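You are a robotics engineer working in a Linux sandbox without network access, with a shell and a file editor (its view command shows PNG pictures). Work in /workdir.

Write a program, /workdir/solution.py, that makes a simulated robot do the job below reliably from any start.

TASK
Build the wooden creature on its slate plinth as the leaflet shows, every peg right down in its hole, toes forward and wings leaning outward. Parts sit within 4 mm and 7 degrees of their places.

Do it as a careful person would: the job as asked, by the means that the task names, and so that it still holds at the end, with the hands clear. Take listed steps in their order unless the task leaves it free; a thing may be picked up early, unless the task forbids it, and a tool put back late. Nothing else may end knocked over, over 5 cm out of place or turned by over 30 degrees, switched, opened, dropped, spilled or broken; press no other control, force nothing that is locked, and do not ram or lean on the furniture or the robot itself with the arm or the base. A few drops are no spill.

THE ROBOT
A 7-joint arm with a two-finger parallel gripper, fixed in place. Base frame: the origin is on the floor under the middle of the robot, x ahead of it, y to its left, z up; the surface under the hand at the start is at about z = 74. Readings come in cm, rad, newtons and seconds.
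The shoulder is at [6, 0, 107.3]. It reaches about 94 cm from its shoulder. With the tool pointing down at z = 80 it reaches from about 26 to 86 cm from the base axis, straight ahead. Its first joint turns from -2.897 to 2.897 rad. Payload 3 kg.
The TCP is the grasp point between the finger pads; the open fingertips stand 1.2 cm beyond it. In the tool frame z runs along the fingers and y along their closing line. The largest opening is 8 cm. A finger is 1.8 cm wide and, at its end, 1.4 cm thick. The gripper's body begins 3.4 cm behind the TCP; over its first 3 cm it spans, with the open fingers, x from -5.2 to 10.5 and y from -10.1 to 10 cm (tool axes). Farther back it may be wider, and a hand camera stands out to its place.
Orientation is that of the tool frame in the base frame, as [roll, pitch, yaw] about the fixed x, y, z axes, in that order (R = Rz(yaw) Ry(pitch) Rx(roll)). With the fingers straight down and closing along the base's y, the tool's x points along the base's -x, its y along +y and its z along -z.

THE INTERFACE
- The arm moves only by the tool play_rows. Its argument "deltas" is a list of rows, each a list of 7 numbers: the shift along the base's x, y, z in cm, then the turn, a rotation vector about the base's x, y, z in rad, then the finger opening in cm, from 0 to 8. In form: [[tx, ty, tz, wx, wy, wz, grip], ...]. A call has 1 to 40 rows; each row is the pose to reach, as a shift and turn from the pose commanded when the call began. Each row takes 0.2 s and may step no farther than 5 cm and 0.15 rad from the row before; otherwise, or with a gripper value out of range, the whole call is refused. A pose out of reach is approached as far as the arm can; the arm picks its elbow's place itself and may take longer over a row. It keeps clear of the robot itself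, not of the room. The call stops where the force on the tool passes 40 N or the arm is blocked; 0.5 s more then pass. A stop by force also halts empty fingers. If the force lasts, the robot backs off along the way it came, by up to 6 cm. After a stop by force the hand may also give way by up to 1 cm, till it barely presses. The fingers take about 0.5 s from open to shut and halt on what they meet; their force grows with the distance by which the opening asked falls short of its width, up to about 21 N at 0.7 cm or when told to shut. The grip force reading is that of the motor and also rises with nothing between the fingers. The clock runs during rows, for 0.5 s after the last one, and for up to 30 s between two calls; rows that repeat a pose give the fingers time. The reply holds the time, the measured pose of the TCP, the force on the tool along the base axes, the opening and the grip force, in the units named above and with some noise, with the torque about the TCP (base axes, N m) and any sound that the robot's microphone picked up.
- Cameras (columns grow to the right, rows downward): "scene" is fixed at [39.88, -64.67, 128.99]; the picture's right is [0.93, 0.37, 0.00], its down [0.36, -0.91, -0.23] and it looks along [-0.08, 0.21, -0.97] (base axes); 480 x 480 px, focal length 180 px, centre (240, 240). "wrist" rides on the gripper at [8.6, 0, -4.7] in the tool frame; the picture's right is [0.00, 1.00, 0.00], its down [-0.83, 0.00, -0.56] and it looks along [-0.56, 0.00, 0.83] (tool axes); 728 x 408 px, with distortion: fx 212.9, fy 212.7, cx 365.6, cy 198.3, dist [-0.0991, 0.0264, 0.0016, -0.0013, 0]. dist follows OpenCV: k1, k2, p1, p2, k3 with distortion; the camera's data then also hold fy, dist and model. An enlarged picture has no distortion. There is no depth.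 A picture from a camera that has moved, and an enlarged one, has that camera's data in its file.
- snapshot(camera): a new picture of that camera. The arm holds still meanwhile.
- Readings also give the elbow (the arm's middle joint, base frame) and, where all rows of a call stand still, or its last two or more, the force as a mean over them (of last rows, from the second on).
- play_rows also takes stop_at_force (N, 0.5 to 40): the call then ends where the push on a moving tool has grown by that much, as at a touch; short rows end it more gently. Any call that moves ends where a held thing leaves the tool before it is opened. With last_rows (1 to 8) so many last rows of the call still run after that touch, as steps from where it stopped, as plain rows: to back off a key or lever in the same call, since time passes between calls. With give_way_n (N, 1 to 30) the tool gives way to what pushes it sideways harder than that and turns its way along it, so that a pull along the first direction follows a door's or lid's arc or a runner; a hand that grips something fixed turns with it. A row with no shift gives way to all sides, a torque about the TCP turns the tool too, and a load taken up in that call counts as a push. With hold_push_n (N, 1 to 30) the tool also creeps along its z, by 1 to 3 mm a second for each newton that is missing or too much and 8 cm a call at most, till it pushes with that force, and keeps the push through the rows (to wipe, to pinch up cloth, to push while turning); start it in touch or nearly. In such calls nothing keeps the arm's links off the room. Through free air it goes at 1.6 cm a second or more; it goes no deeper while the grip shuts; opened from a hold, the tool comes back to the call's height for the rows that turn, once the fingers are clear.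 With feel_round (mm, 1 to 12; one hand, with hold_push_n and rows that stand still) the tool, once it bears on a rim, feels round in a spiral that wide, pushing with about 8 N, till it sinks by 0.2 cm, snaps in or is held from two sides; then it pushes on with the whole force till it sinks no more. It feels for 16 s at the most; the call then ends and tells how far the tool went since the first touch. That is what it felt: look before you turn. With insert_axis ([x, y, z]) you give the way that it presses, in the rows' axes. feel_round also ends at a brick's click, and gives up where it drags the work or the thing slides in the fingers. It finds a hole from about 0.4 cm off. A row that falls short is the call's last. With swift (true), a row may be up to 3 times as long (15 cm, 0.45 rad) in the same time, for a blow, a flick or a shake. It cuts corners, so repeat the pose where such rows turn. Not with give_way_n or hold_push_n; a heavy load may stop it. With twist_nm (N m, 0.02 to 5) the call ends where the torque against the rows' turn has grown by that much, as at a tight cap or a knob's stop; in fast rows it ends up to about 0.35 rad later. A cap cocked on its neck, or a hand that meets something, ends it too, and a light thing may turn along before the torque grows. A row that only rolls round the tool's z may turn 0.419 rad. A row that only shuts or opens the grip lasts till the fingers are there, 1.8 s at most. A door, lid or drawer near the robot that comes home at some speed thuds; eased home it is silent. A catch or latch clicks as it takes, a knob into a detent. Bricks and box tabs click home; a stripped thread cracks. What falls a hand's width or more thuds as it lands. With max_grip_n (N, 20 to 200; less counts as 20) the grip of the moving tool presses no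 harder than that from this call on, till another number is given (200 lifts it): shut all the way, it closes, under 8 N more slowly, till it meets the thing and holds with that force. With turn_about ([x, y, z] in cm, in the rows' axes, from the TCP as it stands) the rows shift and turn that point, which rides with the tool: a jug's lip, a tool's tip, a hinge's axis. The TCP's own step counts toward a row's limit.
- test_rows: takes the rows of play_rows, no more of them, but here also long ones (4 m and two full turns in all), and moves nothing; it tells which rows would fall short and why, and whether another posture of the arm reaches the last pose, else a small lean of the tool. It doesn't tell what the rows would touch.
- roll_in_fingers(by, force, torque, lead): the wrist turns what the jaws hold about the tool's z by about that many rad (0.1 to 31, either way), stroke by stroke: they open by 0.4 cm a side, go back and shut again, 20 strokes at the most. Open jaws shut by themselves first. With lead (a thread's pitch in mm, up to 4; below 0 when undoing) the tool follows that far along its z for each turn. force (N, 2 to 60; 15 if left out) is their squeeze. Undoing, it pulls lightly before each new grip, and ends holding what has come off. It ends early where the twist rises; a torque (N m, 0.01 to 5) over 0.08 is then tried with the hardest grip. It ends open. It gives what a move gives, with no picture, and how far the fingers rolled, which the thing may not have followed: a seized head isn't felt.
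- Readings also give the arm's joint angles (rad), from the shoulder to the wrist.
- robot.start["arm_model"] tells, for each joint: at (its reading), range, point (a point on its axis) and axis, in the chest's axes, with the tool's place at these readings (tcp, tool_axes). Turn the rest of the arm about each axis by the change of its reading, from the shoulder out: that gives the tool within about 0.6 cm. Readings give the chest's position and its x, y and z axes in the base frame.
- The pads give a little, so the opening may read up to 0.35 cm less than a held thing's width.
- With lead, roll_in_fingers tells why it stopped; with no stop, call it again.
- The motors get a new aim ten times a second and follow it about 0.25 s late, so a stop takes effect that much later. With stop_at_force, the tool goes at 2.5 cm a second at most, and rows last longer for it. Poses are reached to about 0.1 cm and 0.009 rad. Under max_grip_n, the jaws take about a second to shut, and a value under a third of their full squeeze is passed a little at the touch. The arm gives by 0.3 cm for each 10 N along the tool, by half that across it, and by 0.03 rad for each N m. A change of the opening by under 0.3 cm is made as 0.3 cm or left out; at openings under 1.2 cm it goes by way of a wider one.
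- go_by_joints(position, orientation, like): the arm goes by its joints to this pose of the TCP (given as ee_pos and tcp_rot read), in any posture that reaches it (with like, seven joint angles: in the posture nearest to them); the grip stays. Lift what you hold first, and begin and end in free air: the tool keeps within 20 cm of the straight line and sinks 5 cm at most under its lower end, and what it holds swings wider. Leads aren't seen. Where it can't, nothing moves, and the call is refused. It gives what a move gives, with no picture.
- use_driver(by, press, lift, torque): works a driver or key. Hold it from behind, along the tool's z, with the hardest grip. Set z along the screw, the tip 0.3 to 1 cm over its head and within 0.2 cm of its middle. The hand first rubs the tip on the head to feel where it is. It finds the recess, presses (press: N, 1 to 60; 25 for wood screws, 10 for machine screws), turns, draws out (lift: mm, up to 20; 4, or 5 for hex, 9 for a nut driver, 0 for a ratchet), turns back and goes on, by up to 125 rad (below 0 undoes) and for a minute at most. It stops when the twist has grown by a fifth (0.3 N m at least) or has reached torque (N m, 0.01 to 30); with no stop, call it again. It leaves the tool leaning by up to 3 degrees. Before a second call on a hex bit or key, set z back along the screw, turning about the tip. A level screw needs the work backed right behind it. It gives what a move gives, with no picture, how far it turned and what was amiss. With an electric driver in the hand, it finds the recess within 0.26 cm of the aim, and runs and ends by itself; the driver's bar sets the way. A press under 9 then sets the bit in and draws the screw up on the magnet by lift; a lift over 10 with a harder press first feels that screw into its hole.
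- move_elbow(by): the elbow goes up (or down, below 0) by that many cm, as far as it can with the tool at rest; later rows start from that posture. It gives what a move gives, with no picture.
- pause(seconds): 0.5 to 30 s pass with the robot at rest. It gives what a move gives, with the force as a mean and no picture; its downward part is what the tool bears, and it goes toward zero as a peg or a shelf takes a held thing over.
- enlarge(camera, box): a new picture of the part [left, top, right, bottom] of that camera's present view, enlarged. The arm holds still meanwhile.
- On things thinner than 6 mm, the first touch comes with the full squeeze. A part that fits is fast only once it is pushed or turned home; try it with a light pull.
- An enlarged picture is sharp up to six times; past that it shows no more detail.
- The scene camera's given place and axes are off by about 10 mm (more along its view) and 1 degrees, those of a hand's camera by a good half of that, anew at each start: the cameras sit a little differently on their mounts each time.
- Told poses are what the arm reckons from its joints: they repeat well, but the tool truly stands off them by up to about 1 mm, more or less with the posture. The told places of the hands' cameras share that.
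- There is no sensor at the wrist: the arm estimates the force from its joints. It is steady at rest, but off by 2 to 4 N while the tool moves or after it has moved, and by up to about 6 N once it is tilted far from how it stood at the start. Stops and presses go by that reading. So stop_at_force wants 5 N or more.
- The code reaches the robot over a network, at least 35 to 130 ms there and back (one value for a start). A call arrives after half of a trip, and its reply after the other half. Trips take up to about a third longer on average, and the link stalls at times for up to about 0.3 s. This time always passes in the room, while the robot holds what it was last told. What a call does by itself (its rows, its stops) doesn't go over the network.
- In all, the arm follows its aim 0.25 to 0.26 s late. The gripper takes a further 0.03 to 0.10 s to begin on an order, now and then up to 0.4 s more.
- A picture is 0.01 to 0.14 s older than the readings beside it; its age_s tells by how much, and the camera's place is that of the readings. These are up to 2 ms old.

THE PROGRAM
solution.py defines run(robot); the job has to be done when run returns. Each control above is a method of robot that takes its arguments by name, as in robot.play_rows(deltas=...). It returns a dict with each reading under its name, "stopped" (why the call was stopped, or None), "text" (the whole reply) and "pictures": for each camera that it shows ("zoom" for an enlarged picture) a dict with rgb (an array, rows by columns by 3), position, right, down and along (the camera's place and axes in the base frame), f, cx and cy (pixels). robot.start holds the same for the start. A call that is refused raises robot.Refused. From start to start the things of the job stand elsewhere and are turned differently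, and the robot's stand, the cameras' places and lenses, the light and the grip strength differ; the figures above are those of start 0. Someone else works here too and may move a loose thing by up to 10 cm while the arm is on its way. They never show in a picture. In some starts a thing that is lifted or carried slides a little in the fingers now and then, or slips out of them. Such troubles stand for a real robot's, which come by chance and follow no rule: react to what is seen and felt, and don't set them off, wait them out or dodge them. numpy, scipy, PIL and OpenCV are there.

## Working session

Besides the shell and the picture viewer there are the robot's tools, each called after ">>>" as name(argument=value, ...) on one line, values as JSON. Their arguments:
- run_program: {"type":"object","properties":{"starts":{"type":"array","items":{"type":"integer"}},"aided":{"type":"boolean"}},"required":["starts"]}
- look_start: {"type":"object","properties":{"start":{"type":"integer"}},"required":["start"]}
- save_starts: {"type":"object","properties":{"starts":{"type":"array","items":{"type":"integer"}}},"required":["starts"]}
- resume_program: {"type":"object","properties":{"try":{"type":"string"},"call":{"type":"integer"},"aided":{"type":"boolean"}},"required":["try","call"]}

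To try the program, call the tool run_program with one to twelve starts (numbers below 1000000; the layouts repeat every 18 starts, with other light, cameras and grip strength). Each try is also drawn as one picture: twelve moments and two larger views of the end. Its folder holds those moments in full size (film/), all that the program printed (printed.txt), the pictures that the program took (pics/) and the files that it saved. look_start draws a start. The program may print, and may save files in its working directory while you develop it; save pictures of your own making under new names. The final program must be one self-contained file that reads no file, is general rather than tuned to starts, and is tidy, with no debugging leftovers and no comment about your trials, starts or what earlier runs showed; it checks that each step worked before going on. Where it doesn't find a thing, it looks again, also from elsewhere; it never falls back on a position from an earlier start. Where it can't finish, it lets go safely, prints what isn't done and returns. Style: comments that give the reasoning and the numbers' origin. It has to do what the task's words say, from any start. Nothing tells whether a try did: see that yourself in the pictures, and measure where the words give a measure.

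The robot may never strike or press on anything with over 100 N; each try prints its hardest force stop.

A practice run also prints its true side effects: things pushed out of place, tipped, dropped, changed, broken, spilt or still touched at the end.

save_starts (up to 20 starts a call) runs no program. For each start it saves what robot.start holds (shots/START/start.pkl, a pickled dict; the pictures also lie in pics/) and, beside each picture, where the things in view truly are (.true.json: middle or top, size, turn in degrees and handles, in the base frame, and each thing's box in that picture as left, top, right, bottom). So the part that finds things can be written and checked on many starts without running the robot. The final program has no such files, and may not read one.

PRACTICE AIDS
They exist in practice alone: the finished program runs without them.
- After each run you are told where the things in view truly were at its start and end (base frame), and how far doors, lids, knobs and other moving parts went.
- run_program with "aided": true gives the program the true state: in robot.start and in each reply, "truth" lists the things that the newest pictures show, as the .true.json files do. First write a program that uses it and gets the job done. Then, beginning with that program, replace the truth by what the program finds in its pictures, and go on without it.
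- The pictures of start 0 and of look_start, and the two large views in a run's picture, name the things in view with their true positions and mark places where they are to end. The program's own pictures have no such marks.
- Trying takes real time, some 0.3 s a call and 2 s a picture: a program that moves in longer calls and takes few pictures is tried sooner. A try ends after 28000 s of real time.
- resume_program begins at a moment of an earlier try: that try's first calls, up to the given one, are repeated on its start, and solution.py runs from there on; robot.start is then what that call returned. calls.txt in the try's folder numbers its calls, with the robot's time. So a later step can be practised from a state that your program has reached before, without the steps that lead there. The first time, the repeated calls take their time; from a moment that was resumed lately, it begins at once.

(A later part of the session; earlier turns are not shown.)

>>> run_program(starts=[512,513,514,515,516])

```text
start 512: the program ran to its end; ended at 1767 s after 1215 calls; force stops 0; side effects: none; picture: runs/061_start512/film.png
truly, at the start (base frame, cm): slim front leg middle [73.2, 38.3, 75.3], turned 78.0 degrees; slim front leg middle [69.6, 58.9, 75.3], turned 134.0 degrees; big hind leg middle [66.3, 27.8, 78.0], turned 97.0 degrees; big hind leg middle [70.4, 10.4, 78.0], turned -72.0 degrees; creature body middle [56.0, 6.4, 77.1], turned -90.0 degrees; creature neck middle [78.3, 48.9, 75.8], turned -93.0 degrees; plumed tail middle [75.0, 11.2, 79.7], turned -90.0 degrees; red crest middle [65.0, -5.1, 77.1], turned -90.0 degrees; orange crest middle [56.0, -5.6, 76.6], turned -90.0 degrees; left wing middle [80.5, 8.7, 74.7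], turned -46.0 degrees; right wing middle [65.9, 50.9, 76.2], turned -30.0 degrees; yellow ruff middle [56.0, 52.5, 75.9], turned -90.0 degrees; creature head middle [58.7, 40.9, 76.3], turned -38.0 degrees; cream horn middle [42.8, 58.1, 74.7], turned 116.0 degrees; slate plinth middle [58.5, 27.0, 75.9], turned -90.0 degrees
truly, at the end (base frame, cm): big hind leg middle [57.0, 23.6, 79.4], turned -90.0 degrees; creature body middle [58.5, 27.0, 84.3], turned -90.0 degrees; creature neck middle [58.5, 32.0, 88.5], turned -90.0 degrees; plumed tail middle [58.6, 19.3, 90.0], turned -90.0 degrees; red crest middle [58.5, 26.3, 87.5], turned -90.0 degrees; orange crest middle [58.5, 24.2, 87.0], turned -90.0 degrees; left wing middle [55.7, 26.2, 89.8], turned -90.0 degrees; right wing middle [61.3, 26.3, 89.8], turned -90.0 degrees; yellow ruff middle [58.4, 33.0, 90.4], turned -89.0 degrees; creature head middle [58.4, 34.5, 92.4], turned -89.0 degrees; cream horn middle [59.5, 32.8, 95.3], turned 40.0 degrees; cream horn middle [57.4, 32.7, 95.3], turned 55.0 degrees; slate plinth middle [58.5, 27.0, 75.9], turned -90.0 degrees; model parts board middle [66.0, 27.0, 75.2], turned -90.0 degrees; creature leaflet middle [93.5, 32.0, 87.3], turned -90.0 degrees
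Setback: the neck is no longer where it was
Setback: the arm was stopped on its way up (stopped in row 12: the held thing left the tool; the commanded pose is now the measured one)
Setback: the arm was stopped on its way (stopped in row 11: the held thing left the tool; the commanded pose is now the measured one)
The creature is built.

start 513: the program ran to its end; ended at 1862 s after 1407 calls; force stops 0; side effects: none; picture: runs/061_start513/film.png
truly, at the start (base frame, cm): slim front leg middle [68.7, 11.1, 75.3], turned 72.0 degrees; slim front leg middle [67.5, 22.0, 75.3], turned 116.0 degrees; big hind leg middle [76.5, 4.9, 78.0], turned 96.0 degrees; big hind leg middle [69.8, -18.4, 78.0], turned 97.0 degrees; creature body middle [56.0, -18.5, 77.1], turned -90.0 degrees; creature neck middle [80.2, 18.2, 75.8], turned -5.0 degrees; plumed tail middle [75.0, -13.8, 79.7], turned -90.0 degrees; red crest middle [65.0, -30.1, 77.1], turned -90.0 degrees; orange crest middle [56.0, -30.5, 76.6], turned -90.0 degrees; left wing middle [74.6, -28.0, 76.5], turned -66.0 degrees; right wing middle [70.4, 29.2, 75.9], turned 116.0 degrees; yellow ruff middle [56.0, 27.5, 75.9], turned -90.0 degrees; creature head middle [41.3, 25.2, 75.7], turned -15.0 degrees; cream horn middle [56.7, 16.2, 75.3], turned 14.0 degrees; cream horn middle [65.4, 37.0, 75.3], turned -103.0 degrees; slate plinth middle [58.5, 2.0, 75.9], turned -90.0 degrees
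truly, at the end (base frame, cm): big hind leg middle [56.9, -1.4, 79.4], turned -90.0 degrees; creature body middle [58.4, 2.0, 84.3], turned -90.0 degrees; plumed tail middle [58.4, -5.7, 90.0], turned -90.0 degrees; red crest middle [58.4, 1.3, 87.5], turned -91.0 degrees; orange crest middle [58.4, -0.8, 87.0], turned -89.0 degrees; left wing middle [55.6, 1.2, 89.8], turned -90.0 degrees; right wing middle [61.2, 1.3, 89.8], turned -90.0 degrees; yellow ruff middle [58.4, 8.0, 90.4], turned -89.0 degrees; creature head middle [58.4, 9.5, 92.4], turned -89.0 degrees; cream horn middle [57.4, 7.8, 95.3], turned 20.0 degrees; cream horn middle [59.4, 7.8, 95.3], turned -47.0 degrees; slate plinth middle [58.4, 2.1, 75.9], turned -90.0 degrees; model parts board middle [65.9, 2.0, 75.2], turned -90.0 degrees; creature leaflet middle [93.5, 7.0, 87.3], turned -90.0 degrees
Setback: the arm was stopped on its way (stopped in row 25: the held thing left the tool; the commanded pose is now the measured one)
Setback: the red crest did not come up freely
Setback: the arm was stopped on its way (stopped in row 6: the held thing left the tool; the commanded pose is now the measured one)
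Setback: the fingers did not close on the horn as they should
Setback: the fingers did not close on the horn as they should
The creature is built.

start 514: the program ran to its end; ended at 1293 s after 1052 calls; force stops 0; side effects: none; picture: runs/061_start514/film.png
truly, at the start (base frame, cm): slim front leg middle [73.8, -9.1, 75.3], turned 34.0 degrees; slim front leg middle [71.4, 13.5, 75.3], turned 78.0 degrees; big hind leg middle [67.8, -12.9, 78.0], turned -145.0 degrees; big hind leg middle [69.5, -21.6, 78.0], turned 83.0 degrees; creature body middle [56.0, -28.5, 77.1], turned -90.0 degrees; creature neck middle [64.4, 29.2, 78.1], turned -90.0 degrees; plumed tail middle [75.0, -23.8, 79.7], turned -90.0 degrees; red crest middle [65.0, -40.1, 77.1], turned -90.0 degrees; orange crest middle [56.0, -40.5, 76.6], turned -90.0 degrees; left wing middle [77.1, -33.2, 76.1], turned 97.0 degrees; right wing middle [79.6, 20.9, 74.9], turned -6.0 degrees; yellow ruff middle [56.0, 17.5, 75.9], turned -90.0 degrees; creature head middle [50.1, 6.8, 76.1], turned -69.0 degrees; cream horn middle [59.6, 25.0, 75.3], turned -69.0 degrees; cream horn middle [66.1, 10.7, 75.3], turned -87.0 degrees; slate plinth middle [58.5, -8.0, 75.9], turned -90.0 degrees
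truly, at the end (base frame, cm): big hind leg middle [57.0, -11.5, 79.4], turned -90.0 degrees; creature body middle [58.5, -8.1, 84.3], turned -90.0 degrees; creature neck middle [58.6, -3.0, 88.5], turned -90.0 degrees; plumed tail middle [58.5, -15.7, 90.0], turned -90.0 degrees; red crest middle [58.5, -8.8, 87.5], turned -90.0 degrees; orange crest middle [58.5, -10.9, 87.0], turned -90.0 degrees; left wing middle [55.7, -8.7, 89.8], turned -90.0 degrees; right wing middle [61.4, -8.7, 89.8], turned -90.0 degrees; yellow ruff middle [58.6, -2.1, 90.4], turned -90.0 degrees; creature head middle [58.6, -0.6, 92.4], turned -90.0 degrees; cream horn middle [59.6, -2.2, 95.3], turned -137.0 degrees; cream horn middle [57.5, -2.3, 95.3], turned 39.0 degrees; slate plinth middle [58.5, -8.0, 75.9], turned -90.0 degrees; model parts board middle [66.0, -8.0, 75.2], turned -90.0 degrees
Setback: the head is no longer where it was
The creature is built.

start 515: the program ran to its end; ended at 1238 s after 994 calls; force stops 0; side effects: none; picture: runs/061_start515/film.png
truly, at the start (base frame, cm): slim front leg middle [71.4, -3.9, 75.3], turned -171.0 degrees; slim front leg middle [68.7, 36.7, 74.7], turned -100.0 degrees; big hind leg middle [69.7, 2.1, 78.0], turned -124.0 degrees; big hind leg middle [77.8, 0.5, 78.0], turned 45.0 degrees; creature body middle [56.0, -23.5, 77.1], turned -90.0 degrees; creature neck middle [72.6, 16.1, 75.8], turned -18.0 degrees; plumed tail middle [75.0, -18.8, 79.7], turned -90.0 degrees; red crest middle [65.0, -35.1, 77.1], turned -90.0 degrees; orange crest middle [56.0, -35.5, 76.6], turned -90.0 degrees; left wing middle [72.1, -30.1, 76.1], turned -107.0 degrees; right wing middle [77.5, 25.3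, 75.1], turned 150.0 degrees; yellow ruff middle [56.0, 22.5, 75.9], turned -90.0 degrees; creature head middle [49.7, 35.4, 76.1], turned -82.0 degrees; cream horn middle [59.1, 28.0, 75.3], turned 141.0 degrees; cream horn middle [70.9, 26.9, 75.3], turned -134.0 degrees; slate plinth middle [58.5, -3.0, 75.9], turned -90.0 degrees
truly, at the end (base frame, cm): slim front leg middle [57.0, 1.1, 79.4], turned -90.0 degrees; big hind leg middle [60.0, -6.4, 79.4], turned -90.0 degrees; big hind leg middle [57.0, -6.5, 79.4], turned -90.0 degrees; creature body middle [58.5, -3.1, 84.3], turned -90.0 degrees; plumed tail middle [58.6, -10.8, 90.0], turned -90.0 degrees; red crest middle [58.5, -3.8, 87.5], turned -90.0 degrees; orange crest middle [58.6, -5.9, 87.0], turned -90.0 degrees; left wing middle [55.7, -3.8, 89.8], turned -90.0 degrees; right wing middle [61.3, -3.7, 89.8], turned -90.0 degrees; yellow ruff middle [58.5, 2.9, 90.4], turned -90.0 degrees; creature head middle [58.5, 4.4, 92.4], turned -89.0 degrees; cream horn middle [59.6, 2.6, 95.3], turned -49.0 degrees; cream horn middle [57.5, 2.6, 95.3], turned 19.0 degrees; slate plinth middle [58.5, -3.0, 75.9], turned -90.0 degrees; model parts board middle [66.0, -3.0, 75.2], turned -90.0 degrees; creature leaflet middle [93.5, 2.0, 87.3], turned -90.0 degrees
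The creature is built.

start 516: the program ran to its end; ended at 1323 s after 994 calls; force stops 1, the hardest at 48 N; side effects: none; picture: runs/061_start516/film.png
truly, at the start (base frame, cm): slim front leg middle [69.9, -20.3, 75.3], turned 20.0 degrees; slim front leg middle [75.8, 21.1, 75.3], turned 65.0 degrees; big hind leg middle [78.8, 1.6, 78.0], turned -37.0 degrees; big hind leg middle [67.4, -2.8, 78.0], turned -19.0 degrees; creature body middle [56.0, -23.6, 77.1], turned -90.0 degrees; creature neck middle [69.4, 30.3, 75.8], turned 175.0 degrees; plumed tail middle [75.0, -18.8, 79.7], turned -90.0 degrees; red crest middle [65.0, -35.1, 77.1], turned -90.0 degrees; left wing middle [70.9, -32.3, 74.9], turned 22.0 degrees; right wing middle [79.7, 34.5, 75.3], turned -129.0 degrees; yellow ruff middle [56.0, 22.5, 75.9], turned -90.0 degrees; creature head middle [59.3, 15.4, 76.3], turned -12.0 degrees; cream horn middle [34.6, 13.2, 74.7], turned 126.0 degrees; cream horn middle [80.7, 23.9, 75.3], turned -103.0 degrees
truly, at the end (base frame, cm): slim front leg middle [57.0, 1.1, 79.4], turned -90.0 degrees; slim front leg middle [60.0, 1.1, 79.4], turned -90.0 degrees; big hind leg middle [57.0, -6.4, 79.4], turned -90.0 degrees; creature body middle [58.5, -3.1, 84.3], turned -90.0 degrees; creature neck middle [58.5, 2.0, 88.5], turned -90.0 degrees; plumed tail middle [58.5, -10.7, 90.0], turned -90.0 degrees; red crest middle [58.5, -3.8, 87.5], turned -90.0 degrees; orange crest middle [58.5, -5.9, 87.0], turned -90.0 degrees; left wing middle [55.7, -3.7, 89.8], turned -90.0 degrees; right wing middle [61.3, -3.7, 89.8], turned -90.0 degrees; yellow ruff middle [58.5, 2.9, 90.4], turned -90.0 degrees; creature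 head middle [58.5, 4.4, 92.4], turned -90.0 degrees; cream horn middle [59.5, 2.7, 95.3], turned -49.0 degrees; cream horn middle [57.5, 2.8, 95.3], turned 23.0 degrees; slate plinth middle [58.5, -3.0, 75.9], turned -90.0 degrees; model parts board middle [66.0, -3.0, 75.2], turned -90.0 degrees
Setback: the hand was jolted as it closed on the left wing
The creature is built.
```

```bash
cd /workdir && cmp solution.py dev/final_061.py && echo same && python -c "import ast,sys; ast.parse(open('solution.py').read()); print('parses')" && wc -l solution.py && grep -n "open(\|truth\|imwrite\|np.save\|pickle" solution.py | head
```

```text
same
parses
2663 solution.py
```

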